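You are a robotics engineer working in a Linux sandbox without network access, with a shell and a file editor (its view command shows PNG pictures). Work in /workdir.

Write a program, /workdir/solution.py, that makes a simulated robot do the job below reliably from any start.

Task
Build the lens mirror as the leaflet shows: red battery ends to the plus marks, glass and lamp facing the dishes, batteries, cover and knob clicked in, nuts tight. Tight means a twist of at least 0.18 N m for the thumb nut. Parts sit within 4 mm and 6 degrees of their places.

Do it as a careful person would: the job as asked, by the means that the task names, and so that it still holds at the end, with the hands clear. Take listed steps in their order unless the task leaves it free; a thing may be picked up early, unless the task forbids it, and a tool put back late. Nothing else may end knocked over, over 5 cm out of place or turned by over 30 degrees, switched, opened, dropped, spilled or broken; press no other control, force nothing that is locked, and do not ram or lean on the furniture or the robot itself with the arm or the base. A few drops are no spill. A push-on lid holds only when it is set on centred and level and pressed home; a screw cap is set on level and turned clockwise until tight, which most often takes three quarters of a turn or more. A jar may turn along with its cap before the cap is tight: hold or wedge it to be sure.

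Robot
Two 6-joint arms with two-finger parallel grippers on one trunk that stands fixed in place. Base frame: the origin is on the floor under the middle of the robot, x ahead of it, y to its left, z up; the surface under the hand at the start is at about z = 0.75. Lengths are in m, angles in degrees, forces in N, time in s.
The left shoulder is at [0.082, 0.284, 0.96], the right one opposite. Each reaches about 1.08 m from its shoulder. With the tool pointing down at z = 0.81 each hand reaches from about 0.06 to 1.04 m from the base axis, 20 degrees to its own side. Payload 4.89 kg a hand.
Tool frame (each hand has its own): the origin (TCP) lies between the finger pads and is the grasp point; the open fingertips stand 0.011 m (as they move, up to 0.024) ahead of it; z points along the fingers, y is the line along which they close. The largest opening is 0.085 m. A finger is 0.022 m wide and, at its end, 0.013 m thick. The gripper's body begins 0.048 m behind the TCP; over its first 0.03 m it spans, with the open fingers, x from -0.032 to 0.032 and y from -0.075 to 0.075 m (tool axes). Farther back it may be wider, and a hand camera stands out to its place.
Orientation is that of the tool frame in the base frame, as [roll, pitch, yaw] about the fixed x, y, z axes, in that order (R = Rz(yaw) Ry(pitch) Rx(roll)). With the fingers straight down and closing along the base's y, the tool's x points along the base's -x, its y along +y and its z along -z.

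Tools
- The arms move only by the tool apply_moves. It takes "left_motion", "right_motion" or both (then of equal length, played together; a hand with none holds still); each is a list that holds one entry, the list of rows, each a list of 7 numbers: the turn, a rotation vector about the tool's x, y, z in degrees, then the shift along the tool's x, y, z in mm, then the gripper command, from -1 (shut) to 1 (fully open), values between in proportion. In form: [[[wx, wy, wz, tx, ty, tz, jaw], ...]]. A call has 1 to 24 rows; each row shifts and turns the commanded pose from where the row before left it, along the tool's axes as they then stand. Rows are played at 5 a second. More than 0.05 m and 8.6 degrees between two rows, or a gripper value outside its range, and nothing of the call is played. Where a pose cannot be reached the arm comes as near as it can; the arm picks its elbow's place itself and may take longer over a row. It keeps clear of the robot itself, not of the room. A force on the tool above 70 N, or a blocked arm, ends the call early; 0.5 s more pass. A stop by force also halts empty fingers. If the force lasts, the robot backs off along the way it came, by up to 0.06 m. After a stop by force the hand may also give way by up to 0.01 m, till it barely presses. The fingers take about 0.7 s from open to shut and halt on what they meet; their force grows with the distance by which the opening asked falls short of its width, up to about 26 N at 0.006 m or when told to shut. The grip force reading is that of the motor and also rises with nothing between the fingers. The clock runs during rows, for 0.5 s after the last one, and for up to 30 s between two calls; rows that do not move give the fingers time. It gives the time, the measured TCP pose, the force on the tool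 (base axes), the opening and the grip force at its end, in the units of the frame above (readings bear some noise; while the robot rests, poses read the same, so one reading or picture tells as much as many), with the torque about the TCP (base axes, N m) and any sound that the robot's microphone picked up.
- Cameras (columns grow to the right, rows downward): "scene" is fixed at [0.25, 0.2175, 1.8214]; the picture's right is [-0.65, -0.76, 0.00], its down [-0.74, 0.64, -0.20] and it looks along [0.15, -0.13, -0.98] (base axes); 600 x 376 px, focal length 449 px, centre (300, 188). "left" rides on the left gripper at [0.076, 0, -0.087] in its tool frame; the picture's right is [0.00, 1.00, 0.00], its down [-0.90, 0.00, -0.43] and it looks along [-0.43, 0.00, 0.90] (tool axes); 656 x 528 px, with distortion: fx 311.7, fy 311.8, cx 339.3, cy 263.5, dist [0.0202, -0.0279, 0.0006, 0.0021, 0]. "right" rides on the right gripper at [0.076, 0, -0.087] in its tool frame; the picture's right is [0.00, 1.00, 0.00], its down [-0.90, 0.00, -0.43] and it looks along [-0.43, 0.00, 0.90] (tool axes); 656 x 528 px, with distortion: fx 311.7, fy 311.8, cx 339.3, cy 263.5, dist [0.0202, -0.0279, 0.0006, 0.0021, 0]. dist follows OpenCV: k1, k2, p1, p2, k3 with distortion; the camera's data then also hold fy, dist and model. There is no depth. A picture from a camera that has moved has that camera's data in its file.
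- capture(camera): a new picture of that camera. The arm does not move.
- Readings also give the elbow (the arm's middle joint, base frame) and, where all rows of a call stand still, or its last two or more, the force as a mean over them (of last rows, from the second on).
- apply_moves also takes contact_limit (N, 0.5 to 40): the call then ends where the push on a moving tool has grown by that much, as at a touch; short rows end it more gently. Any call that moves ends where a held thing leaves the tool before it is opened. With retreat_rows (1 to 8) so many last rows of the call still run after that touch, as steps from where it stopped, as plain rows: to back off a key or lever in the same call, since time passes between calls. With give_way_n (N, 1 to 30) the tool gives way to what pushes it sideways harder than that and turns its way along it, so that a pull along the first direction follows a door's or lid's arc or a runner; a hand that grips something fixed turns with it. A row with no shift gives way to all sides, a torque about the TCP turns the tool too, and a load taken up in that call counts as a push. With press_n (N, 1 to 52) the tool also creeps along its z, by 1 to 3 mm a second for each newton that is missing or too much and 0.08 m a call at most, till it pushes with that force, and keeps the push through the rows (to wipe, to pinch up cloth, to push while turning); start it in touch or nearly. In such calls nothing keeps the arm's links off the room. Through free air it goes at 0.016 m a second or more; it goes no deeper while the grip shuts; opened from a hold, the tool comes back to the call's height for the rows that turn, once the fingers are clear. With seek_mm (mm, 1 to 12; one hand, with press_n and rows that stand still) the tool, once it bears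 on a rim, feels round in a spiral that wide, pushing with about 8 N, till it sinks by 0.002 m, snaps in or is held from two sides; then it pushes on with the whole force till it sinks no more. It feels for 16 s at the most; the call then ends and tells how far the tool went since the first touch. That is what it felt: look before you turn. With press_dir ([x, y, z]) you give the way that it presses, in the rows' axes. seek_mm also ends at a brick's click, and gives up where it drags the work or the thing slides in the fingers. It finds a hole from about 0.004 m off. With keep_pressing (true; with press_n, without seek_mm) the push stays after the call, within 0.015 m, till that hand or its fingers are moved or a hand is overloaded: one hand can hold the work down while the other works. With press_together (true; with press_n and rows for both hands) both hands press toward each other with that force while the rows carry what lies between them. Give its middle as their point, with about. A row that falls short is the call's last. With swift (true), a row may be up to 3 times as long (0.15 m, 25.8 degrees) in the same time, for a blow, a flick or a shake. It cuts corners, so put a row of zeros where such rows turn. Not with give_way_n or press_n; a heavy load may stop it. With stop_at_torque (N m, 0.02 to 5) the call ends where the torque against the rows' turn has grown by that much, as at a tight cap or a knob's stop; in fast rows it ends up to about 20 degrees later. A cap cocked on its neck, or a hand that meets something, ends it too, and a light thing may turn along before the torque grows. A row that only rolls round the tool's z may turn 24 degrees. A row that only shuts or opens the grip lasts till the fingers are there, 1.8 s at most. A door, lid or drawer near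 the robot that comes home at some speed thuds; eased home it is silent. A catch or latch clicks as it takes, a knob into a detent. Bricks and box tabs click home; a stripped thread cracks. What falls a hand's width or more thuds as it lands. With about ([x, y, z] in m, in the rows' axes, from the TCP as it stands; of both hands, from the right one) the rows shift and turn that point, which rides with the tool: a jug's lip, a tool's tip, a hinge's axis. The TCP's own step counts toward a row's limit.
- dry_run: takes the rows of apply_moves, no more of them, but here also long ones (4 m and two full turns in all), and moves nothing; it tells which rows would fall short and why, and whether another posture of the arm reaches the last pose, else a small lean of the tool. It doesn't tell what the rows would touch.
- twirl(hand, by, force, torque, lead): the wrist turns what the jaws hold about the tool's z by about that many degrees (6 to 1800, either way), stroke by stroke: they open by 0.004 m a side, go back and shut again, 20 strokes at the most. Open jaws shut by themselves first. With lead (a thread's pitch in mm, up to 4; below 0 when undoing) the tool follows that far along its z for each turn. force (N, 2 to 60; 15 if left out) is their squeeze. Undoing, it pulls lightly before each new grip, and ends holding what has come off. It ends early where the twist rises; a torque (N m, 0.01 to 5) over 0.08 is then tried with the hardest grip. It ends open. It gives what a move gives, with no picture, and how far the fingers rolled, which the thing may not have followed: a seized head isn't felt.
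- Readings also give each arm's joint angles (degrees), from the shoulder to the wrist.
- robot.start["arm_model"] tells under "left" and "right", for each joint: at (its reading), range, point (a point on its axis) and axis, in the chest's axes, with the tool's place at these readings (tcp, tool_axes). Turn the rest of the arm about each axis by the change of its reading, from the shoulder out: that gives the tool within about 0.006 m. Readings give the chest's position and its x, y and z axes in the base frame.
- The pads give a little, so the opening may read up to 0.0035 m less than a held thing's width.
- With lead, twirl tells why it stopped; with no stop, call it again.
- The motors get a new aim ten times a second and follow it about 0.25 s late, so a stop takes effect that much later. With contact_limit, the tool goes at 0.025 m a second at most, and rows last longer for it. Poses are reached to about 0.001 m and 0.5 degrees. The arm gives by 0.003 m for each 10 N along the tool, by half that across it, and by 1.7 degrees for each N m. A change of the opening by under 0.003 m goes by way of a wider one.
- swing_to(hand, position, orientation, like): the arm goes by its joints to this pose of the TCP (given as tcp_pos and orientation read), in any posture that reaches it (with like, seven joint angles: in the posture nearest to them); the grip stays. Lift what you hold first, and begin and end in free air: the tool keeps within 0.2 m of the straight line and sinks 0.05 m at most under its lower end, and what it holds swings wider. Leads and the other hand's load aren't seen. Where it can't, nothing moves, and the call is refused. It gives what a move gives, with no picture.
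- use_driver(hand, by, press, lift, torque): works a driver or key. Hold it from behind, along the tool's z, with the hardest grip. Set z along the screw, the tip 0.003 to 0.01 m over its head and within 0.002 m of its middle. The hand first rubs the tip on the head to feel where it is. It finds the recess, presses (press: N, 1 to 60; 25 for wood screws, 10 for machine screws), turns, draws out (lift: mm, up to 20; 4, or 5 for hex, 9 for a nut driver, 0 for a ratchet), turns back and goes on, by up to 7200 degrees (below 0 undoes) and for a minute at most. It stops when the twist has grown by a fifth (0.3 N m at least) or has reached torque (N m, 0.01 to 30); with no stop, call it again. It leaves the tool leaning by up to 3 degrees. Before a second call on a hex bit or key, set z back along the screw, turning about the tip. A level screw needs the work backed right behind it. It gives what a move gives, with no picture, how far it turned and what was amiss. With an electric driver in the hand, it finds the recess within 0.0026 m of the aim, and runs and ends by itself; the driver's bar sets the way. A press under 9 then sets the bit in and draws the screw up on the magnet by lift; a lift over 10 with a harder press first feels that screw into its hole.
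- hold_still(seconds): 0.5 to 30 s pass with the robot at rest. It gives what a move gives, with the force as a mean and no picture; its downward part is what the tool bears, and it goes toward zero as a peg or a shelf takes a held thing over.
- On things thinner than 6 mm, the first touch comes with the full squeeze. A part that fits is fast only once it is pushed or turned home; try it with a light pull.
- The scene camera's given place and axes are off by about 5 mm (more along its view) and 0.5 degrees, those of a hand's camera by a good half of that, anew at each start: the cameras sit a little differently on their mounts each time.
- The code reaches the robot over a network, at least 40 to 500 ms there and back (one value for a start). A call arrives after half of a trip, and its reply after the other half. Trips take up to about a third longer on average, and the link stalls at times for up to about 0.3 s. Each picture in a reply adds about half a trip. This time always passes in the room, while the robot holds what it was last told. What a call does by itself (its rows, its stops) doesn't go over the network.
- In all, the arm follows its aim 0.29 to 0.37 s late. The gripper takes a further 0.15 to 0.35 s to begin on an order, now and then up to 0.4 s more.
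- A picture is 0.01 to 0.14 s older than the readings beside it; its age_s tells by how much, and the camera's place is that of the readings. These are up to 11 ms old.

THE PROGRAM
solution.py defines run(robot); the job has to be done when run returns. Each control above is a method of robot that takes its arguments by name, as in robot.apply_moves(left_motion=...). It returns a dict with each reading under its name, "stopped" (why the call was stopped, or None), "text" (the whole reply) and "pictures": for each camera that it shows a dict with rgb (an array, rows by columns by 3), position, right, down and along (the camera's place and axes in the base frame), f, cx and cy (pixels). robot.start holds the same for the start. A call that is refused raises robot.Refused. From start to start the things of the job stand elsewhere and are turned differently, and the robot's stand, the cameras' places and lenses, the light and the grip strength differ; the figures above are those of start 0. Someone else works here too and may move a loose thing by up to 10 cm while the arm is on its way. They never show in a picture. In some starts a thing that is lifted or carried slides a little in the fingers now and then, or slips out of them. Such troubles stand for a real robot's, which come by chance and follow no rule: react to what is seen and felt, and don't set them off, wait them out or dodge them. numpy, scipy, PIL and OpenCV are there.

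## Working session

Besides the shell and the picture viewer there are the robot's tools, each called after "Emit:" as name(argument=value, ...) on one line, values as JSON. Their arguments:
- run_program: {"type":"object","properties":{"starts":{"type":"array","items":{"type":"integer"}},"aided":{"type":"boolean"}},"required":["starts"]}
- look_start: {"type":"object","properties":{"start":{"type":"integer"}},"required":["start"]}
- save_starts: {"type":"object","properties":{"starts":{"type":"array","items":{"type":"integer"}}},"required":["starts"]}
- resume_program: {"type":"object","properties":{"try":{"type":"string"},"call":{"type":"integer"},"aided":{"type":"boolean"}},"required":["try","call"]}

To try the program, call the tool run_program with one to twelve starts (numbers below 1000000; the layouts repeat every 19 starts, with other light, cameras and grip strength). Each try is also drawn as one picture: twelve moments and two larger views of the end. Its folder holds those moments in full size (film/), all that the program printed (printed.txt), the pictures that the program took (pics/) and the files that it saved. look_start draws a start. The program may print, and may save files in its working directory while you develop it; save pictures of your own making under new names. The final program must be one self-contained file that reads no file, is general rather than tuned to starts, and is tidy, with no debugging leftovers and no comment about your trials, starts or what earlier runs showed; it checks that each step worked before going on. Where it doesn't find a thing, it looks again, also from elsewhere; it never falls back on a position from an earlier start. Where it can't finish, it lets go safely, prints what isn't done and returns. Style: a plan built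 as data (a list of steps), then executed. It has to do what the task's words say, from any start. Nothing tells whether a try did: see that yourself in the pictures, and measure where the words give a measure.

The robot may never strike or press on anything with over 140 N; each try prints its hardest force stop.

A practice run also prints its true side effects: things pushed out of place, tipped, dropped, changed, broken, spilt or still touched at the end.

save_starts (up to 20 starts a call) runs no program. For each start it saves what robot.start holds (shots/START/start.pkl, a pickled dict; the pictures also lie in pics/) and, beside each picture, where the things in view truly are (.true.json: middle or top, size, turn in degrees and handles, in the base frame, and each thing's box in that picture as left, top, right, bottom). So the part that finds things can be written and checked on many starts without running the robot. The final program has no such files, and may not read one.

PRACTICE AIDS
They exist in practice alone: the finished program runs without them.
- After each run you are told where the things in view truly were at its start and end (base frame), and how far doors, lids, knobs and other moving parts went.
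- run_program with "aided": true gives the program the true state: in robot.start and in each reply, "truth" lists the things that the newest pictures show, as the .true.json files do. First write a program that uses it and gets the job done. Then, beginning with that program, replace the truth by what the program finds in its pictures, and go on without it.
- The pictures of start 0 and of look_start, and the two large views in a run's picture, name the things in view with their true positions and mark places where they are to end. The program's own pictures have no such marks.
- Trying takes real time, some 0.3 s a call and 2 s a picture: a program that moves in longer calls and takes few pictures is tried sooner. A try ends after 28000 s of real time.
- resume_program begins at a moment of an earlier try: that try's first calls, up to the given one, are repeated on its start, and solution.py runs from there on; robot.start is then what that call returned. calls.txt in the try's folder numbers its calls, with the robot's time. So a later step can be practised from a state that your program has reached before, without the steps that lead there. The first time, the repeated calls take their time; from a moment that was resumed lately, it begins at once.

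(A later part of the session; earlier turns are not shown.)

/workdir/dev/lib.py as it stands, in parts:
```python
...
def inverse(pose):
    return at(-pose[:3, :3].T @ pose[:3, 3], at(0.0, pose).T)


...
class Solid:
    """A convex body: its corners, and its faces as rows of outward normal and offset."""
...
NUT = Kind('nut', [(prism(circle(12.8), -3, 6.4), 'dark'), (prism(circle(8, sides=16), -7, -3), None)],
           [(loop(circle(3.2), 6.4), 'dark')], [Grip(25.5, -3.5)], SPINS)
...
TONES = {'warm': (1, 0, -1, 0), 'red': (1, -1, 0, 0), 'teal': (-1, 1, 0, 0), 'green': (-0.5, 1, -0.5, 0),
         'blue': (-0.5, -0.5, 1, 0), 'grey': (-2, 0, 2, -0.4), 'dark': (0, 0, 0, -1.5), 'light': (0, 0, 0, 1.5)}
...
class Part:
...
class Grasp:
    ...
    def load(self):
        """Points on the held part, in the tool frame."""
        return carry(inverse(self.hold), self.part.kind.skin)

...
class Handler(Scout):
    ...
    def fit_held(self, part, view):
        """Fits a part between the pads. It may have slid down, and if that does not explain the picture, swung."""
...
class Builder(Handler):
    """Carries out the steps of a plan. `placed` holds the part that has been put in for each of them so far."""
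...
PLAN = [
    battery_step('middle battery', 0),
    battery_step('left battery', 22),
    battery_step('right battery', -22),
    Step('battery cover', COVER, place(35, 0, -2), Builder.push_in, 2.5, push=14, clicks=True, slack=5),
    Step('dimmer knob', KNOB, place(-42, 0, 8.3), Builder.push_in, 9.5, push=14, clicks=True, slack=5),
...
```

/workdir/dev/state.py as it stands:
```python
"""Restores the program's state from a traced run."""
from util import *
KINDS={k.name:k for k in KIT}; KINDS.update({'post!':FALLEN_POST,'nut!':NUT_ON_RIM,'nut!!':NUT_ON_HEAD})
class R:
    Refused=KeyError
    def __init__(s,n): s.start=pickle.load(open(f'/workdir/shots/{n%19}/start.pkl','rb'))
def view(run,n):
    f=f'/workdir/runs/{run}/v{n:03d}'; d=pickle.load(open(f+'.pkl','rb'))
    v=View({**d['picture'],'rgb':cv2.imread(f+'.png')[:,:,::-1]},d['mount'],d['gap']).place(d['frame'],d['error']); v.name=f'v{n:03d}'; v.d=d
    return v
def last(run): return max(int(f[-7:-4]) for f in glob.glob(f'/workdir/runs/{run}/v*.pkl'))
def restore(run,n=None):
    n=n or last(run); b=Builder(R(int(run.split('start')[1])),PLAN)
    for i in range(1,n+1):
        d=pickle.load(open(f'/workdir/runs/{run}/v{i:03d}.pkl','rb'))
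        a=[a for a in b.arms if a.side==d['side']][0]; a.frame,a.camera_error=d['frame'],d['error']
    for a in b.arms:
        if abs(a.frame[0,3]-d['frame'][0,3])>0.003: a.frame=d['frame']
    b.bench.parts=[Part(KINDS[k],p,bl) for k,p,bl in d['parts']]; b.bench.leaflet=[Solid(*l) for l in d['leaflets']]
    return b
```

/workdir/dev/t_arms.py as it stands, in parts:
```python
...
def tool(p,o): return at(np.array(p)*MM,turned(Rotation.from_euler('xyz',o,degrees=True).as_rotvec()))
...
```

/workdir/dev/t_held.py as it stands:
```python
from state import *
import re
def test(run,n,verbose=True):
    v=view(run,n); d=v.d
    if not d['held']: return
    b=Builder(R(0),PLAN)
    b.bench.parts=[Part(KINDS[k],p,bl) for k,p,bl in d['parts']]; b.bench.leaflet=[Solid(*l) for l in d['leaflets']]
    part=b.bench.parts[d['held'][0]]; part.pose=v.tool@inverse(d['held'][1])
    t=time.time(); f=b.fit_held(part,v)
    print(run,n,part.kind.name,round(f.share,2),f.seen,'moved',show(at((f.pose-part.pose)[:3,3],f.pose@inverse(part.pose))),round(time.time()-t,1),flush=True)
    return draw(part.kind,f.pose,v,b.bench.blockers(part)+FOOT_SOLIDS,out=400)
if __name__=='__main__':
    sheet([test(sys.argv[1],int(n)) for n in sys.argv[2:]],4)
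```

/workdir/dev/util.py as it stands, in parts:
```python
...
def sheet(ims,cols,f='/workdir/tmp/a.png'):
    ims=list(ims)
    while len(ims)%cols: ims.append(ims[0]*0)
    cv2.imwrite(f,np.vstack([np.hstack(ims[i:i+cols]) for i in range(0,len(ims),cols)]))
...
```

```bash
cd /workdir/dev; cat ../src/d_search.py; cat practice.py | head -70
```

```text
# ---------------------------------------------------------------------------------------------------------------
# Searching the pictures
# ---------------------------------------------------------------------------------------------------------------

CELL = 2 * MM
GRID = np.stack(np.meshgrid(np.arange(-0.22, 0.34, CELL), np.arange(-0.54, 0.56, CELL), indexing='ij'), -1)
GOOD_SHARE = 0.5


def overhead(views, blockers, height):
    """The views merged into one picture of the grid from above, at the given heights; gaps are filled from beside."""
    points = np.dstack([GRID, np.broadcast_to(height, GRID.shape[:2])])
    total, weights = np.zeros(points.shape), np.zeros(points.shape[:2])
    for view in views:
        pixels = view.project(points).astype(np.float32)
        seen = view.frames(points) * cv2.remap(view.mask(blockers), pixels, None, cv2.INTER_NEAREST)
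        weight = seen * (view.eye[2] - height) ** 4 / ((points - view.eye) ** 2).sum(-1) ** 3
        total += weight[..., None] * cv2.remap(view.pixels, pixels, None, cv2.INTER_LINEAR) / view.white
        weights += weight
    nearest = ndimage.distance_transform_edt(weights == 0, return_distances=False, return_indices=True)
    return (total / (weights[..., None] + 1e-12))[tuple(nearest)].astype(np.float32)


def likely_places(tones, shape, yaws, count):
    """The places where a shape (a picture in grid cells, about its middle) stands out on all its four sides."""
    middle = (len(shape) - 1) / 2
    rim = shape - cv2.erode(shape, np.ones((9, 9)))
    around = cv2.dilate(shape, np.ones((9, 9))) - cv2.dilate(shape, np.ones((3, 3)))
    rows, columns = (np.indices(shape.shape) - middle) / np.ptp(np.argwhere(shape), axis=0)[:, None, None]
    sides = rows > abs(columns), -rows > abs(columns), columns > abs(rows), -columns > abs(rows)
    kernels = [(rim * side / (rim * side).sum() - around * side / (around * side).sum()) for side in sides]
    responses = []
    for yaw in yaws:
        spin = cv2.getRotationMatrix2D((middle, middle), yaw, 1)
        contrasts = [cv2.filter2D(tones, -1, cv2.warpAffine(kernel, spin, shape.shape)) for kernel in kernels]
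        responses.append(np.mean(np.tanh(np.array(contrasts) / 0.3) + 0.2 * np.tanh(contrasts), 0))
    best, turns = np.max(responses, 0), np.argmax(responses, 0)
    peaks = np.argwhere((best == ndimage.maximum_filter(best, 11)) & (best > 0.3))
    return [shift(*GRID[row, column]) @ turn('z', yaws[turns[row, column]])
            for row, column in sorted(peaks, key=lambda peak: -best[tuple(peak)])[:count]]


def footprint(corners):
    """The outline of some corners, seen from above, as a picture in grid cells."""
    half = int(np.linalg.norm(corners[:, :2], axis=1).max() / CELL) + 7
    shape = np.zeros((2 * half + 1, 2 * half + 1), np.float32)
    return cv2.fillConvexPoly(shape, cv2.convexHull(np.round(corners[:, 1::-1] / CELL + half).astype(np.int32)), 1.0)


def find_foot(views):
    """The pose of the foot in the view that shows it best, from its blue and its green ring; None if none does."""
    ring = footprint(loop(circle(23), 0))
    ring -= cv2.erode(ring, np.ones((5, 5)))
    fits = []
    for view in views:
        picture = overhead([view], [], 0.0)
        blues, greens = (likely_places(3 * View.tone(picture, tone), ring, [0], 24) for tone in ('blue', 'teal'))
        for blue, green in itertools.product(blues, greens):
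            if abs(distance(blue, green) - 96 * MM) < 10 * MM:
                across = (blue - green)[:3, 3]
                rings = at((blue + green)[:3, 3] / 2, turned(np.arctan2(-across[0], across[1]) * UP))
                fits.append(fit(FOOT, rings @ place(42, 0, 0), [view], [], (10, 10, 3, 0, 0, 5), (6, 4, 3, 2)))
    best = max(fits, key=lambda found: found.score, default=None)
    return best.pose if best and best.share > 0.7 and best.matched.sum() > 100 else None


def best_views(kind, pose, views, blockers, count=5):
    """The views that show most of a part, and show it largest."""
    points = carry(pose, kind.skin[::max(1, len(kind.skin) // 30)])
    merits = [view.sees(points, blockers).mean() / np.linalg.norm(view.eye - points.mean(0)) for view in views]
    return [views[index] for index in np.argsort(merits)[::-1][:count] if merits[index] > 0.3 * max(merits)]


def tone_at(point, tone, views, blockers):
    """The mean tone of a point in the views that see it."""
    tones = [View.tone(view.colours(view.project(point[None, None])), tone)[0, 0]
             for view in views if view.sees(point[None], blockers, 0.0)[0]]
    return float(np.mean(tones)) if tones else 0.0


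def best_fit(kind, guesses, views, blockers, doubt):
    """Fits a part that is roughly at one of some poses, or at one that looks like it."""
    views = best_views(kind, guesses[0], views, blockers)
    if not views:
        return None
    roughs = [fit(kind, guess, views, blockers, doubt, (8, 5, 4, 3)) for guess in guesses]
    roughs = sorted(roughs, key=lambda found: -found.share)[:1 + len(roughs) // 5]
    if roughs[0].share < 0.4 * GOOD_SHARE:
        return None
    fits = [fit(kind, kind.upright(rough.pose @ way), views, blockers, doubt, (4, 2.5, 1.5))
            for rough in roughs for way in kind.lookalikes]

    def merit(found):
        points = [carry(found.pose, np.array(point) * MM) for point in kind.tell[1:]]
        sunk = kind.corners(found.pose)[:, 2].min() < TABLE_TOP - 8 * MM
        return found.share - sunk + max((tone_at(point, kind.tell[0], views, blockers) for point in points), default=0)

    return max(fits, key=merit)


def ways_to_lie(kind, spot):
    """The poses in which a part may lie at a spot: level, or tipped over the edge of the board or the foot."""
    points = carry(spot, kind.skin)
    heights = ground(points)
    tips = [np.eye(4)]
    if np.ptp(heights):
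        downhill = unit(((heights.mean() - heights) @ (points - points.mean(0))) * (1, 1, 0))
        slope = np.arctan2(np.ptp(heights), np.ptp(points @ downhill))
        tips += [turned(np.cross(UP, downhill) * min(slope * gain, 0.7)) for gain in (1.3, 2.5)]
    poses = [at(spot[:3, 3], tip @ spot) for tip in tips]
    return [raised(pose, np.percentile(heights - carry(pose, kind.skin)[:, 2], 97)) for pose in poses]


def rests(kind, pose, solids):
    """Whether a part at this pose lies on the ground or on one of some solids, and not in the air or in the table."""
    points = carry(pose, kind.skin)
    heights = points[:, 2] - ground(points)
    touches = heights.min() < 5 * MM or len(clearances(points, np.zeros(len(points)), solids, 3 * MM))
    return touches and np.percentile(heights, 20) > -6 * MM


def likely_spots(kind, views, blockers, count):
    """The places on the ground where something has the shape and the tone of a kind of part."""
    solid, tone = kind.body[0]
    height = (solid.low[2] + solid.high[2]) / 2 - kind.corners()[:, 2].min()
    picture, shape = overhead(views, blockers, ground(GRID) + height), footprint(solid.corners)
    yaws = [0] if kind.twins is SPINS else range(0, 180, 6)
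    return likely_places(View.tone(picture, tone), shape, yaws, count)


def likely_rods(kind, views, blockers):
    """For each long thing of a part's tone, lying or leaning, the poses that the part might have there.

    Such a thing is made of the points in space that have the tone in the views that see them. Only its ends may show.
    """
    solid, tone = kind.body[0]
    heights = np.arange(TABLE_TOP + CELL, 0.17, 3 * CELL)
    points = np.stack(np.meshgrid(GRID[::3, 0, 0], GRID[0, ::3, 1], heights, indexing='ij'), -1)
    votes = np.zeros(points.shape[:3])
    for view in views:
        verdicts = np.where(View.tone(view.pixels / view.white, tone) > 0.3, 1, -1.5) * view.mask(blockers)
        inside = view.frames(points)
        votes[inside] += verdicts[tuple(np.round(view.project(points[inside])).astype(int).T[::-1])]
    labels, _ = ndimage.label(votes >= 2, np.ones((3, 3, 3)))
    length, lengthwise = (solid.high - solid.low).max(), np.eye(4) if kind.righted else turn('z', 90)
    blobs = [points[labels == label] for label in np.flatnonzero(np.bincount(labels.ravel()) > 10)[1:]]
    stumps = [blob for blob in blobs if np.linalg.norm(np.ptp(blob, axis=0)) < 0.6 * length]
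    joined = [np.r_[a, b] for a, b in itertools.combinations(stumps, 2)
              if 0.6 * length < np.linalg.norm(a.mean(0) - b.mean(0)) < length]
    for rod in [blob for blob in blobs if len(blob) > 60] + joined[:4]:
        along = np.linalg.svd(rod - rod.mean(0), full_matrices=False)[2][0]
        across = unit(np.cross(UP + 1e-3, along))
        ends = np.percentile((rod - rod.mean(0)) @ along, [1, 99])
        if 0.6 * length < np.ptp(ends) < 1.5 * length:
            frame = with_axes(rod.mean(0), [along, across, np.cross(along, across)])
            yield [frame @ shift(middle) @ turn('x', roll) @ lengthwise
                   for middle in (ends.mean(), ends[0] + length / 2, ends[1] - length / 2)
                   for roll in ((0, 30, -30) if kind.righted else (0, 30, -30, 60, -60, 90))]


def edge_layers(views, blockers, step, top):
    """For each cell of the space over the table (by z, x and y): how the edges run on which the views show it.

    That is a matrix M, flattened, such that t M t is 1 for a direction t along the edges and -1 for one across them.
    """
    low, high = np.r_[TABLE_TOP, GRID[0, 0]], np.r_[top, GRID[-1, -1]]
    points = np.stack(np.meshgrid(*map(np.arange, low, high, [step] * 3), indexing='ij'), -1)[..., [1, 2, 0]]
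    total, weights = np.zeros((*points.shape[:3], 9), np.float32), np.ones((*points.shape[:3], 1), np.float32)
    for view in views:
        picture, mask = cv2.GaussianBlur(np.log(view.pixels / view.white + 0.1), (0, 0), 1), view.mask(blockers)
        doubled = ((np.gradient(picture, axis=1) + 1j * np.gradient(picture, axis=0)) ** 2).sum(-1)
        doubled = ndimage.gaussian_filter(mask * doubled / (np.abs(doubled) + 4e-4), 2.5)
        inside = view.frames(points)
        pixels = tuple(np.round(view.project(points[inside])).astype(int).T[::-1])
        axes = view.pose[:3, 0] - 1j * view.pose[:3, 1]
        total[inside] -= np.outer(doubled[pixels], np.outer(axes, axes)).real
        weights[inside] += mask[pixels][:, None]
    return total / weights


def likely_discs(views, blockers):
    """For the places where an upright ring of the mirror's size runs along edges, the poses that it might have."""
    step, radius, reach = 5 * MM, 57, 12
    layers = np.pad(edge_layers(views, blockers, step, 0.14), ((0, 0), (reach, reach), (reach, reach), (0, 0)))
    rings = [place(0, 0, under + 6 + radius * np.sin(np.radians(tilt)), yaw) @ turn('x', tilt)
             for tilt in (70, 80, 90) for under in (-33, -28, -12, 0) for yaw in range(0, 360, 10)]
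    rows, columns = np.array(layers.shape[1:3]) - 2 * reach
    best, choice = np.zeros((rows, columns)), np.zeros((rows, columns), int)
    for index, ring in enumerate(rings):
        rim = loop(circle(radius, sides=32), 0, ring) - TABLE_TOP * UP
        cells, ways = np.round(rim / step).astype(int) + (reach, reach, 0), unit(np.gradient(rim, axis=0))
        score = sum(layers[z, x:x + rows, y:y + columns] @ np.outer(way, way).ravel().astype(np.float32)
                    for (x, y, z), way in zip(cells, ways))
        choice[score > best], best = index, np.maximum(best, score)
    peaks = map(tuple, np.argwhere(best == ndimage.maximum_filter(best, 5)))
    stances = [turn('z', roll) @ turn('x', -90) @ turn('z', 90) for roll in (0, 20, -20, 40, -40)]
    for peak in sorted(peaks, key=lambda peak: -best[peak])[:6]:
        ring = shift(*GRID[0, 0] + step * np.array(peak)) @ rings[choice[peak]]
        yield [raised(ring @ place(0, 0, back) @ stance, up * MM)
               for stance in stances for back in (0, 6, -6) for up in (0, -5)]


def likely_poses(kind, views, blockers, count):
    """For each place at which a part of a kind may be, the poses that it might have there."""
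    if kind in (BAR, FALLEN_POST):
        yield from likely_rods(kind, views, blockers)
    if kind is MIRROR:
        yield from likely_discs(views, blockers)
    if not kind.proper.racks:
        yield from (ways_to_lie(kind, spot) for spot in likely_spots(kind, views, blockers, count + 8))


def find_parts(kind, views, blockers, count, places):
    """The fits that may be parts of a kind, of which `count` are sought: in some places, or wherever they lie."""
    solids, fits = blockers + FOOT_SOLIDS, []
    in_places = (best_fit(kind, [pose], views, solids, (4, 4, 3, 3, 3, 3)) for pose in places)
    anywhere = (best_fit(kind, poses, views, solids, (5, 5, 4, 15, 15, 8))
                for poses in likely_poses(kind, views, blockers, count))
    for found in itertools.chain(in_places, (found for found in anywhere if found and rests(kind, found.pose, solids))):
        if found and found.share > GOOD_SHARE and np.count_nonzero(found.matched > 10) > 1:
            fits.append(found)
        if kind is MIRROR and any(found.share > 0.62 for found in fits):
            break
    return fits


def print_points(views):
    """Points in space of the fine print and other details that two of the views have in common."""
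    features = []
    for view in views:
        grey = cv2.cvtColor(view.pixels, cv2.COLOR_RGB2GRAY)
        marks, looks = cv2.SIFT_create(1200).detectAndCompute(grey, view.mask([]))
        if len(marks) > 10:
            features.append((view.eye, view.rays([mark.pt for mark in marks]), looks))
    points = [np.zeros((0, 3))]
    for (eye, rays, looks), (other_eye, other_rays, other_looks) in itertools.combinations(features, 2):
        pairs = [(best.queryIdx, best.trainIdx) for best, second in cv2.BFMatcher().knnMatch(looks, other_looks, 2)
                 if best.distance < 0.85 * second.distance]
        first, second = np.array(pairs, int).reshape(-1, 2).T
        normals = np.cross(rays[first], other_rays[second])
        sines = np.linalg.norm(normals, axis=1) + 1e-9
        lengths = (np.cross(other_eye - eye, other_rays[second]) * normals).sum(1) / sines ** 2
        meet = (np.abs(normals @ (other_eye - eye)) / sines < 2 * MM) & (sines > 0.15) & (lengths > 0.05)
        points.append((eye + lengths[:, None] * rays[first])[meet])
    return np.vstack(points)


def find_leaflet(views):
    """The leaflet that stands behind the board, leaning back, as a solid; None if it is not to be made out."""
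    points = print_points(views)
    points = points[(points[:, 0] > 0.15) & (points[:, 2] > TABLE_TOP + 15 * MM) & (points[:, 2] < 0.28)]
    points = np.unique(np.round(points / (2 * MM)), axis=0) * 2 * MM
    frames = [turn('z', yaw) @ turn('y', lean) for yaw in range(-40, 41) for lean in range(18, 35, 2)]
    depths = np.array([frame[:3, 0] for frame in frames]) @ points.T
    bins = np.arange(0, 0.8, 2 * MM)
    votes = ndimage.uniform_filter1d(np.array([np.histogram(row, bins)[0] for row in depths], float), 3) * 3
    if votes.max() < 15:
        return None
    best, depth = np.unravel_index(votes.argmax(), votes.shape)
    frame = frames[best] @ shift(bins[depth] + MM)
    local = carry(inverse(frame), points) / MM
    left, right = np.percentile(local[np.abs(local[:, 0]) < 4, 1], [2, 98])
    unseen = max(420 - (right - left), 30)
    low, high = ((z - frame[2, 3]) / frame[2, 2] / MM for z in (TABLE_TOP, 0.245))
    return box(-4, 15, left - unseen, right + unseen, low, high, frame)




# ===== practice: parts are dropped on purpose and fetched again =====
def run(robot):
    robot = _Proxy(robot); b = Builder(robot, PLAN); b.get_bearings()
    rng = np.random.default_rng(_SEED + int(abs(b.arms[0].frame[1, 3] * 1e6)) % 1000)
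    def again(kind, then):
        for _ in range(2):
            try:
                parts = b.locate(kind); seats = b.bench.free_spots(Part(kind, parts[0].pose)) if not kind.racks else list(kind.racks)
                seats = [s for s in seats if all(distance(s, p.pose) > 0.005 or kind.racks for p in parts)]
                b.fetch(kind, seats); then(); return True
            except Trouble as t:
                print('  ', kind.name, t); b.recover()
                if isinstance(t, Missing): return False
    for kind, height, tilt in _ROUNDS:
        _N['step'] = kind.name; _log('STEP practice', kind.name)
        def drop():
            g = b.grasp; arm = g.arm; o = b.bench.obstacles(g.part)
            spots = [place(x, y, height - 27.5, yaw) for x in (-40, 0) for y in (-180, -220, 150) for yaw in (0, 90, 180, 270)]
            spots = [raised(s, -kind.corners()[:, 2].min()) @ turn('y', tilt) for s in spots]
            spots.sort(key=lambda s: -b.bench.room(g.part, raised(s, -height * MM)) + 0.003 * rng.random())
            for s in spots:
                if np.isfinite(b.bench.burden(arm, s @ g.hold, g.let_go, o, g.load)) and b.travel(arm, s @ g.hold): break
            else: raise Trouble('nowhere to drop')
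            arm.set_opening(g.let_go + 25 * MM); _log('FORCED', kind.name); b.recover()
        if not again(kind, drop): continue
        keep = [p for p in b.bench.loose(kind)]
        for p in keep: p.built = True
        ok = again(kind, b.put_down); print(kind.name, 'recovered' if ok else 'LOST')
        for p in keep: p.built = False
        b.bench.astray.pop(kind, None)
    b.stand_back()
```

```bash
cd /workdir/dev; cat > t_nutfit.py <<'EOF'
from state import *
import lib,re
cases=[]
for r in sorted(glob.glob('/workdir/runs/01[78]_start*')):
    run=r.split('/')[-1]; first=True
    for f in sorted(glob.glob(r+'/v*.pkl')):
        d=pickle.load(open(f,'rb'))
        if d['held'] and d['parts'][d['held'][0]][0]=='nut':
            if first: cases.append((run,int(f[-7:-4])))
            first=False
        else: first=True
B=Builder(R(0),PLAN)
def go(run,n):
    v=view(run,n); d=v.d; b=B
    b.bench.parts=[Part(KINDS[k],p,bl) for k,p,bl in d['parts']]; b.bench.leaflet=[Solid(*l) for l in d['leaflets']]
    part=b.bench.parts[d['held'][0]]; part.pose=v.tool@inverse(d['held'][1])
    f=b.fit_held(part,v); return f"{f.share:.2f} {str(np.round((f.pose-part.pose)[:3,3]*1e3,1)):18s}"
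for run,n in cases:
    out=[]
    for t in [(0,0,0,-1.5),(0.7,-0.7,0,-1.5),(1,-1,0,-1.0)]:
        TONES['drab']=t; NUT.body[0]=(NUT.body[0][0],'drab'); out.append(go(run,n))
    NUT.body[0]=(NUT.body[0][0],'any'); out.append(go(run,n))
    print(run[-2:],n,' | '.join(out),flush=True)
EOF
python t_nutfit.py
```

```text
19 79 0.89 [-0.5 -0.4 -0.1]   | 0.90 [-0.5 -0.4 -0.1]   | 0.92 [-0.5 -0.4 -0.1]   | 0.92 [-0.5 -0.4 -0.1]  
19 89 0.99 [ 0.6 -0.2 -0. ]   | 0.99 [ 0.6 -0.2 -0. ]   | 0.99 [ 0.6 -0.2 -0. ]   | 0.97 [ 0.6 -0.2 -0. ]  
20 86 1.00 [ 0.2  0.2 -0.1]   | 1.00 [ 0.2  0.2 -0.1]   | 1.00 [ 0.2  0.2 -0.1]   | 1.00 [ 0.2  0.2 -0.1]  
20 96 0.94 [-0.  -0.5  0.1]   | 0.94 [-0.  -0.5  0.1]   | 0.94 [-0.  -0.5  0.1]   | 0.94 [-0.  -0.5  0.1]  
21 75 0.86 [-0.2  0.3  0. ]   | 0.89 [-0.2  0.3  0. ]   | 0.89 [-0.2  0.3  0. ]   | 0.90 [-0.2  0.3  0. ]  
21 85 0.76 [0.1 0.1 0.1]      | 0.76 [0.1 0.1 0.1]      | 0.76 [0.1 0.1 0.1]      | 0.79 [0.1 0.1 0.1]     
22 75 1.00 [0.3 0.2 0. ]      | 1.00 [0.3 0.2 0. ]      | 1.00 [0.3 0.2 0. ]      | 1.00 [0.3 0.2 0. ]     
22 85 0.83 [ 0.2 -0.1 -1. ]   | 0.91 [ 0.5 -0.2 -1.4]   | 0.90 [ 0.4 -0.1 -1.3]   | 0.89 [ 0.3 -0.1 -1.1]  
23 75 1.00 [ 0.6 -0.2  0.1]   | 1.00 [ 0.6 -0.2  0.1]   | 1.00 [ 0.6 -0.2  0.1]   | 1.00 [ 0.6 -0.2  0.1]  
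23 85 0.99 [-0.1  0.4 -0.1]   | 0.99 [-0.1  0.4 -0.1]   | 0.99 [-0.1  0.4 -0.1]   | 0.99 [-0.1  0.4 -0.1]  
24 77 0.68 [-0.5 -0.1 -0. ]   | 0.86 [-0.7 -0.  -0.4]   | 0.86 [-0.8 -0.  -0.5]   | 0.80 [-0.4 -0.1 -0. ]  
24 87 0.70 [ 0.1 -0.1  0. ]   | 0.71 [ 0.1 -0.1  0. ]   | 0.70 [ 0.1 -0.1  0. ]   | 0.89 [ 0.  -0.1  0.1]  
25 79 0.99 [ 0.3 -0.1  0.1]   | 0.99 [ 0.3 -0.1  0.1]   | 0.97 [ 0.3 -0.   0.1]   | 0.97 [ 0.3 -0.1  0.1]  
25 89 0.99 [ 0.3 -0.1  0.1]   | 0.99 [ 0.3 -0.1  0.1]   | 0.99 [ 0.3 -0.1  0.1]   | 1.00 [ 0.3 -0.1  0.1]  
26 105 0.88 [-0.1  0.  -0. ]   | 0.91 [-0.1  0.  -0. ]   | 0.92 [-0.1  0.  -0. ]   | 0.95 [-0.1  0.  -0. ]  
26 115 0.94 [0.3 0.2 0.1]      | 0.94 [0.3 0.2 0.1]      | 0.94 [0.3 0.2 0.1]      | 0.96 [0.3 0.2 0.1]     
27 75 0.96 [ 0.1 -0.1  0. ]   | 0.96 [ 0.2 -0.1  0. ]   | 0.96 [ 0.2 -0.1  0. ]   | 0.97 [ 0.1 -0.1  0. ]  
27 85 0.78 [ 0.   0.5 -0.2]   | 0.84 [ 0.   0.5 -0.2]   | 0.83 [ 0.   0.5 -0.2]   | 0.89 [ 0.   0.5 -0.2]  
28 75 0.95 [-0.1  0.  -0.1]   | 0.96 [-0.1  0.  -0.1]   | 0.96 [-0.1  0.  -0.1]   | 0.95 [-0.1  0.  -0.1]  
28 85 0.48 [-0.6 -0.3  0.1]   | 0.48 [-0.6 -0.3  0.1]   | 0.49 [-0.6 -0.3  0.1]   | 0.87 [-0.6 -0.2  0.3]  
29 86 0.99 [ 0.4 -0.1 -0.1]   | 0.99 [ 0.4 -0.1 -0.1]   | 0.99 [ 0.4 -0.1 -0.1]   | 0.99 [ 0.4 -0.1 -0.1]  
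29 96 0.93 [ 1.1 -0.2 -0.2]   | 0.93 [ 1.1 -0.2 -0.2]   | 0.94 [ 1.  -0.2 -0.2]   | 0.99 [ 1.  -0.2 -0.2]  
30 75 0.69 [ 0.2  0.  -0. ]   | 0.67 [ 0.2  0.  -0. ]   | 0.69 [ 0.2  0.  -0. ]   | 0.80 [0.2 0.  0. ]     
30 85 0.73 [-0.2  0.2 -0.1]   | 0.71 [-0.2  0.2 -0. ]   | 0.73 [-0.2  0.2 -0. ]   | 0.77 [-0.2  0.2 -0. ]  
31 82 0.96 [-0.5 -0.1  0.1]   | 0.96 [-0.5 -0.1  0.1]   | 0.96 [-0.5 -0.1  0.1]   | 0.96 [-0.5 -0.1  0.1]  
31 92 0.89 [0.2 0.2 0.2]      | 0.89 [0.2 0.2 0.2]      | 0.89 [0.2 0.2 0.2]      | 0.93 [0.2 0.2 0.2]     
31 102 0.69 [ 1.1  0.3 -4.7]   | 0.74 [ 1.1  0.3 -5.3]   | 0.66 [ 1.1  0.4 -5. ]   | 0.69 [ 1.1  0.3 -4.8]  
32 81 0.90 [ 0.  -0.1 -0. ]   | 0.90 [ 0.  -0.1 -0. ]   | 0.87 [ 0.  -0.1 -0. ]   | 0.93 [ 0.  -0.1 -0. ]  
32 91 0.96 [-0.2  0.2 -0.2]   | 0.96 [-0.2  0.2 -0.2]   | 0.97 [-0.2  0.2 -0.2]   | 0.96 [-0.2  0.2 -0.2]  
33 82 0.70 [-2.3 -2.1 -3.3]   | 0.57 [-0.9 -0.7  0.1]   | 0.58 [-0.9 -0.7  0.1]   | 0.64 [-0.7 -0.6  0.1]  
34 76 0.93 [-0.1 -0.2  0. ]   | 0.93 [-0.1 -0.2  0. ]   | 0.91 [-0.1 -0.2  0. ]   | 0.94 [-0.1 -0.2  0. ]  
34 86 0.63 [-0.1 -0.1 -0. ]   | 0.64 [-0.1 -0.1 -0. ]   | 0.62 [-0.1 -0.1 -0. ]   | 0.71 [-0.  -0.1 -0.1]  
35 81 0.79 [ 0.5  0.3 -0. ]   | 0.86 [ 0.4  0.2 -0.3]   | 0.91 [ 0.3  0.2 -0.4]   | 0.83 [0.6 0.4 0.2]     
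35 91 0.89 [-0.1 -0.1 -0.1]   | 0.93 [-0.1 -0.1 -0.1]   | 0.93 [-0.1 -0.1 -0.1]   | 0.95 [-0.1 -0.1 -0.1]  
36 73 0.95 [ 0.3 -0.  -0.1]   | 0.95 [ 0.3 -0.  -0.1]   | 0.95 [ 0.3 -0.  -0.1]   | 0.99 [ 0.2 -0.  -0.1]  
36 83 0.85 [-0.7 -0.3  0. ]   | 0.89 [-0.7 -0.3  0. ]   | 0.93 [-0.7 -0.3  0. ]   | 0.90 [-0.7 -0.3  0. ]  
36 93 0.96 [ 0.2 -0.2  2.1]   | 0.96 [ 0.2 -0.2  2.1]   | 0.96 [ 0.2 -0.2  2.1]   | 0.97 [ 0.2 -0.2  2.2]  
37 79 0.99 [-0.2 -0.2 -0. ]   | 0.99 [-0.2 -0.2 -0. ]   | 0.99 [-0.2 -0.2 -0. ]   | 0.99 [-0.2 -0.2 -0. ]  
37 89 0.70 [ 0.1 -0.1  0. ]   | 0.71 [ 0.1 -0.1  0. ]   | 0.76 [ 0.1 -0.1  0. ]   | 0.84 [ 0.1 -0.   0.1]  
38 76 0.90 [-0.  -0.1 -0.2]   | 0.92 [-0.  -0.1 -0.2]   | 0.92 [-0.  -0.1 -0.2]   | 0.93 [-0.  -0.1 -0.2]  
38 86 0.93 [0.1 0.  0. ]      | 0.93 [0.1 0.  0. ]      | 0.93 [0.1 0.  0. ]      | 0.96 [0.1 0.  0. ]     
39 91 0.99 [ 0.3  0.1 -0.1]   | 0.98 [ 0.3  0.1 -0.1]   | 0.98 [ 0.3  0.1 -0.1]   | 0.98 [ 0.3  0.1 -0.1]  
39 105 0.93 [-0.2  0.6  0.2]   | 0.93 [-0.2  0.6  0.2]   | 0.93 [-0.2  0.7  0.2]   | 0.93 [-0.2  0.6  0.2]  
40 75 0.93 [0.3 0.2 0. ]      | 0.93 [0.3 0.2 0. ]      | 0.93 [0.3 0.2 0. ]      | 0.97 [0.3 0.2 0. ]     
40 85 0.81 [ 0.4 -0.6  0.1]   | 0.81 [ 0.4 -0.6  0.1]   | 0.81 [ 0.4 -0.6  0.1]   | 0.81 [ 0.4 -0.6  0.1]  
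41 75 0.96 [ 0.2 -0.1 -0. ]   | 0.96 [ 0.2 -0.1 -0. ]   | 0.96 [ 0.2 -0.1 -0. ]   | 0.97 [ 0.2 -0.1 -0. ]  
41 85 0.74 [-0.   0.  -0.1]   | 0.78 [ 0.  -0.  -0.1]   | 0.76 [ 0.  -0.  -0.1]   | 0.83 [-0.  -0.  -0.1]  
42 103 0.85 [-0.1  0.   0. ]   | 0.86 [-0.1  0.   0. ]   | 0.85 [-0.1  0.   0. ]   | 0.93 [-0.1  0.  -0. ]  
42 113 0.85 [-0.7 -0.8  0.2]   | 0.86 [-0.7 -0.8  0.3]   | 0.88 [-0.7 -0.8  0.3]   | 0.86 [-0.8 -0.8  0.3]  
```

```bash
cd /workdir/dev; cat > t_x.py <<'EOF'
from t_held import *
NUT.body[0]=(NUT.body[0][0],'any')
sheet([test(r,n) for r,n in (('018_start31',102),('018_start37',90),('018_start33',82),('018_start36',93))],4)
EOF
python t_x.py; sed -n 904,945p ../runs/018_start31/trace.txt | cut -c1-230; grep -n "nut" ../runs/018_start37/trace.txt | grep -E "FIT|HELD" | tail -14 | cut -c1-200
```

```text
018_start31 102 nut 0.69 [68] moved [ 1.1  0.3 -4.8] [-1.2  4.6 -0. ] 0.1
018_start37 90 nut 0.9 [80] moved [-0.   0.1  0.1] [0.2 0.1 0. ] 0.0
018_start33 82 nut 0.64 [72] moved [-0.7 -0.6  0.1] [-0.1  0.1 -0. ] 0.1
018_start36 93 nut 0.97 [78] moved [ 0.2 -0.2  2.2] [-1.3  0.3  0. ] 0.0
[743 1579]  GRASP left True part [-125.3,108.5,-23.9] [3.1,-37.7,-0.3] hold [5.1,0.0,22.5] [180.0,-24.0,180.0] 0.0375 9.8
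[744 1579]    pic v101 left drift 0.29
[744 1579]   FIT nut ['v101'] 2 [73] [68] 0.93 [-124.8,108.3,-23.6] [3.1,-39.0,-0.2] moved [0.5,-0.2,0.3] [0.0,-1.2,0.1] 
[745 1581]    . l apply 3  [-159.9, 105.3, 28.4] [177.5, 14.8, -178.9] f [-0.3, -0.1, 1.1] tz 0.04 gap 0.0377 
[746 1582]    . l apply 3  [-159.8, 105.2, 27.1] [177.5, 14.8, -178.9] f [0.6, 0.2, 1.0] tz -0.02 gap 0.0377 
[747 1584]    . l apply 3  [-160.0, 105.1, 28.3] [177.4, 15.5, -178.9] f [0.5, 0.1, 0.5] tz 0.0 gap 0.0377 
[748 1585]    . l apply 3  [-160.7, 104.7, 28.1] [177.8, 15.2, -178.8] f [-0.1, 0.3, 0.1] tz -0.02 gap 0.0377 
[749 1588]    . l apply 12 {'contact_limit': 6} [-134.9, 107.1, -3.5] [177.5, 14.8, -178.9] f [0.0, 0.9, 0.8] tz 0.02 gap 0.0377 
[750 1590]    . l apply 3  [-134.9, 107.2, -3.5] [177.5, 14.8, -178.9] f [0.0, 0.6, -1.1] tz 0.03 gap 0.0377 
[751 1591]    . l apply 3  [-135.0, 107.1, -2.6] [177.5, 14.8, -178.9] f [-0.8, 0.5, -0.1] tz -0.02 gap 0.0377 
[752 1593]    . l apply 1  [-135.1, 107.0, -2.6] [177.1, 15.1, -179.0] f [1.1, 0.4, -0.2] tz 0.01 gap 0.025 
[753 1595]    . l apply 7 {'contact_limit': 12} [-135.2, 107.2, 26.7] [177.1, 15.1, -179.0] f [0.2, -0.3, -0.4] tz -0.02 gap 0.025 
[753 1595]  LIFTED nut
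[755 1600]    . l apply 16  [41.5, 148.6, 42.5] [-179.6, -24.1, -165.3] f [-1.1, 0.4, -0.3] tz -0.02 top 14 gap 0.025 
[757 1604]    . l apply 16  [2.8, 75.7, 215.2] [179.9, -24.3, -165.1] f [0.9, 0.1, 0.1] tz -0.03 top 185 gap 0.025 
[758 1604]    pic v102 left drift 0.26
[758 1604]   FIT nut ['v102'] 1.5 [76] [37] 0.49 [-2.8,74.4,192.3] [0.0,0.2,14.7] moved [-0.2,-0.0,-0.0] [0.0,-0.0,0.0] 
[758 1604]   HELD 0.69 [68] [-1.5,74.7,187.5] [0.0,4.7,14.7] 0.0 
[758 1604]   HOLD slid 6.0 [2.1,-0.0,27.8] [-180.0,-19.6,180.0] frame [573.5,-120.4,782.7] [0.0,0.0,0.1]
[759 1606]    . l apply 4 {'contact_limit': 8} [-0.6, 77.5, 204.5] [179.7, -19.3, -165.0] f [0.2, -0.2, -0.4] tz 0.0 gap 0.025 
[760 1608]    . l apply 3  [-1.4, 76.7, 204.4] [-180.0, -19.7, -165.6] f [0.2, -0.3, 0.3] tz -0.04 gap 0.025 
[761 1609]    . l apply 3  [-1.4, 76.7, 204.5] [-180.0, -19.7, -165.6] f [0.2, -0.4, -0.9] tz 0.02 gap 0.025 
[762 1611]    . l apply 3  [-0.6, 77.6, 205.3] [-180.0, -19.7, -165.1] f [0.8, -0.1, -0.2] tz 0.04 gap 0.025 
[763 1612]    . l apply 3  [-1.4, 76.7, 204.3] [-180.0, -19.7, -165.1] f [-0.1, -0.2, -0.2] tz 0.03 gap 0.025 
[764 1612]    pic v103 left drift 0.3
[764 1612]   FIT nut ['v103'] 1.5 [70] [52] 0.74 [-3.2,76.3,176.3] [-0.0,0.0,14.8] moved [0.0,0.0,-0.0] [0.0,-0.0,0.0] 
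[764 1612]   HELD 0.74 [70] [-3.2,76.3,176.3] [-0.0,0.0,14.8] 0.0 
[764 1612]   HOLD slid 0.1 [2.0,-0.1,27.8] [-180.0,-19.6,180.0] frame [573.7,-120.5,782.7] [0.0,0.0,0.0]
[765 1614]    . l apply 3  [-0.8, 77.5, 205.0] [-179.5, -19.4, -165.3] f [-0.5, 0.7, -0.3] tz 0.02 gap 0.025 
[766 1616]    . l apply 3  [-0.8, 77.5, 205.0] [180.0, -19.7, -165.6] f [0.7, -0.8, 0.4] tz -0.03 gap 0.025 
[767 1617]    . l apply 3  [-0.8, 77.5, 205.0] [180.0, -19.7, -165.6] f [-0.3, -0.1, -1.2] tz -0.01 gap 0.025 
[768 1618]    . l apply 3  [-1.6, 76.8, 205.3] [180.0, -19.7, -165.1] f [-0.7, 0.0, 0.6] tz -0.02 gap 0.025 
[769 1622]    . l apply 11 {'contact_limit': 2.5} [-0.8, 77.6, 196.6] [180.0, -19.7, -165.1] f [0.1, 0.3, 0.1] tz 0.0 gap 0.025 
[769 1622]   height -0.34
[770 1623]    . l apply 2 {'contact_limit': 4} [-1.1, 77.3, 194.3] [180.0, -19.7, -165.1] f [0.2, -0.3, -0.9] tz 0.04 gap 0.025 
[771 1625]    . l apply 6 {'press_n': 5} [-0.8, 76.8, 192.4] [-179.7, -19.4, -165.2] f [0.0, -0.1, 4.1] tz 0.0 gap 0.025 
[771 1625]   height -4.56
[771 1625]   height -4.56
[772 1627]    . l apply 1  [-0.8, 76.8, 192.5] [-179.7, -19.4, -165.2] f [-0.2, 0.8, 0.4] tz 0.01 gap 0.0303 
[773 1629]    . l apply 5 {'contact_limit': 12} [-1.6, 77.5, 210.3] [-179.7, -19.4, -165.2] f [0.0, -0.4, -0.6] tz 0.04 gap 0.0303 
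[774 1631]    . l apply 1  [-1.6, 77.4, 210.3] [-179.7, -19.4, -165.2] f [0.4, -0.1, 0.0] tz 0.0 gap 0.0374 
[776 1634]    . l apply 9  [-2.7, 75.9, 213.1] [179.8, -0.2, -165.2] f [0.3, -0.9, -0.1] tz 0.0 gap 0.0374 
761:[640 1276]   FIT nut ['v085'] 4 [99] [71] 0.72 [-2.7,-76.4,163.3] [0.0,-0.0,-0.0] moved [0.5,-0.4,0.0] [0.0,-0.0,-0.0] 
779:[658 1302]   FIT nut ['v086', 'v087'] 2 [45, 45] [37, 38] 0.83 [-3.3,-76.2,163.0] [0.2,0.1,-0.0] moved [-0.6,0.2,-0.2] [0.2,0.1,-0.0] 
788:[662 1310]   FIT nut ['v088'] 2 [73] [65] 0.89 [-127.5,312.7,-25.6] [-5.5,-6.8,-1.1] moved [-0.8,0.6,-0.1] [0.9,0.1,0.1] 
802:[676 1333]   FIT nut ['v089'] 1.5 [80] [56] 0.7 [-5.0,74.4,192.2] [0.2,0.2,-15.1] moved [0.1,-0.1,0.0] [0.2,0.1,0.0] 
811:[682 1340]   FIT nut ['v090'] 1.5 [79] [52] 0.66 [-3.4,76.7,177.3] [0.4,0.4,-15.1] moved [0.1,-0.0,-0.0] [0.2,0.1,0.0] 
819:[687 1346]   FIT nut ['v091'] 1.5 [79] [60] 0.76 [-3.3,75.6,177.3] [-0.1,-0.3,-15.2] moved [0.0,-0.0,-0.0] [0.1,0.0,0.0] 
837:[700 1365]   FIT nut ['v092'] 4 [82] [58] 0.71 [-2.7,75.7,166.4] [-0.1,-0.0,0.0] moved [-0.3,-0.3,0.0] [-0.1,-0.0,0.0] 
844:[706 1424]   FIT nut ['v093'] 4 [97] [68] 0.7 [-1.8,74.8,164.4] [-0.0,0.0,-0.0] moved [0.9,-0.9,0.0] [-0.0,0.0,-0.0] 
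849:[710 1479]   FIT nut ['v094'] 4 [99] [61] 0.62 [-2.3,73.7,163.2] [0.1,0.0,0.0] moved [-0.6,-1.1,0.0] [0.1,0.0,0.0] 
857:[717 1540]   FIT nut ['v095'] 4 [100] [71] 0.71 [-2.7,75.2,163.2] [0.1,0.0,0.0] moved [-0.4,1.5,0.0] [0.1,0.0,0.0] 
866:[725 1562]   FIT nut ['v096'] 4 [99] [68] 0.69 [-1.8,75.7,163.2] [0.1,0.0,0.0] moved [0.9,0.6,-0.0] [0.1,0.0,0.0] 
887:[746 1592]   FIT nut ['v097', 'v098'] 2 [50, 51] [35, 42] 0.76 [-2.1,75.5,162.9] [-0.0,0.1,-0.0] moved [-0.2,-0.2,-0.3] [-0.0,0.1,-0.0] 
903:[752 1599]   FIT nut ['v099', 'v100'] 2 [42, 49] [34, 33] 0.74 [-3.0,-75.7,163.0] [0.2,0.2,-0.0] moved [0.3,0.5,-0.0] [0.0,0.1,-0.0] 
904:[752 1599]   FIT nut ['v099', 'v100'] 2 [46, 41] [37, 34] 0.82 [-1.9,75.4,163.1] [-0.2,0.3,0.0] moved [0.1,-0.1,0.3] [-0.1,0.2,0.0] 
```

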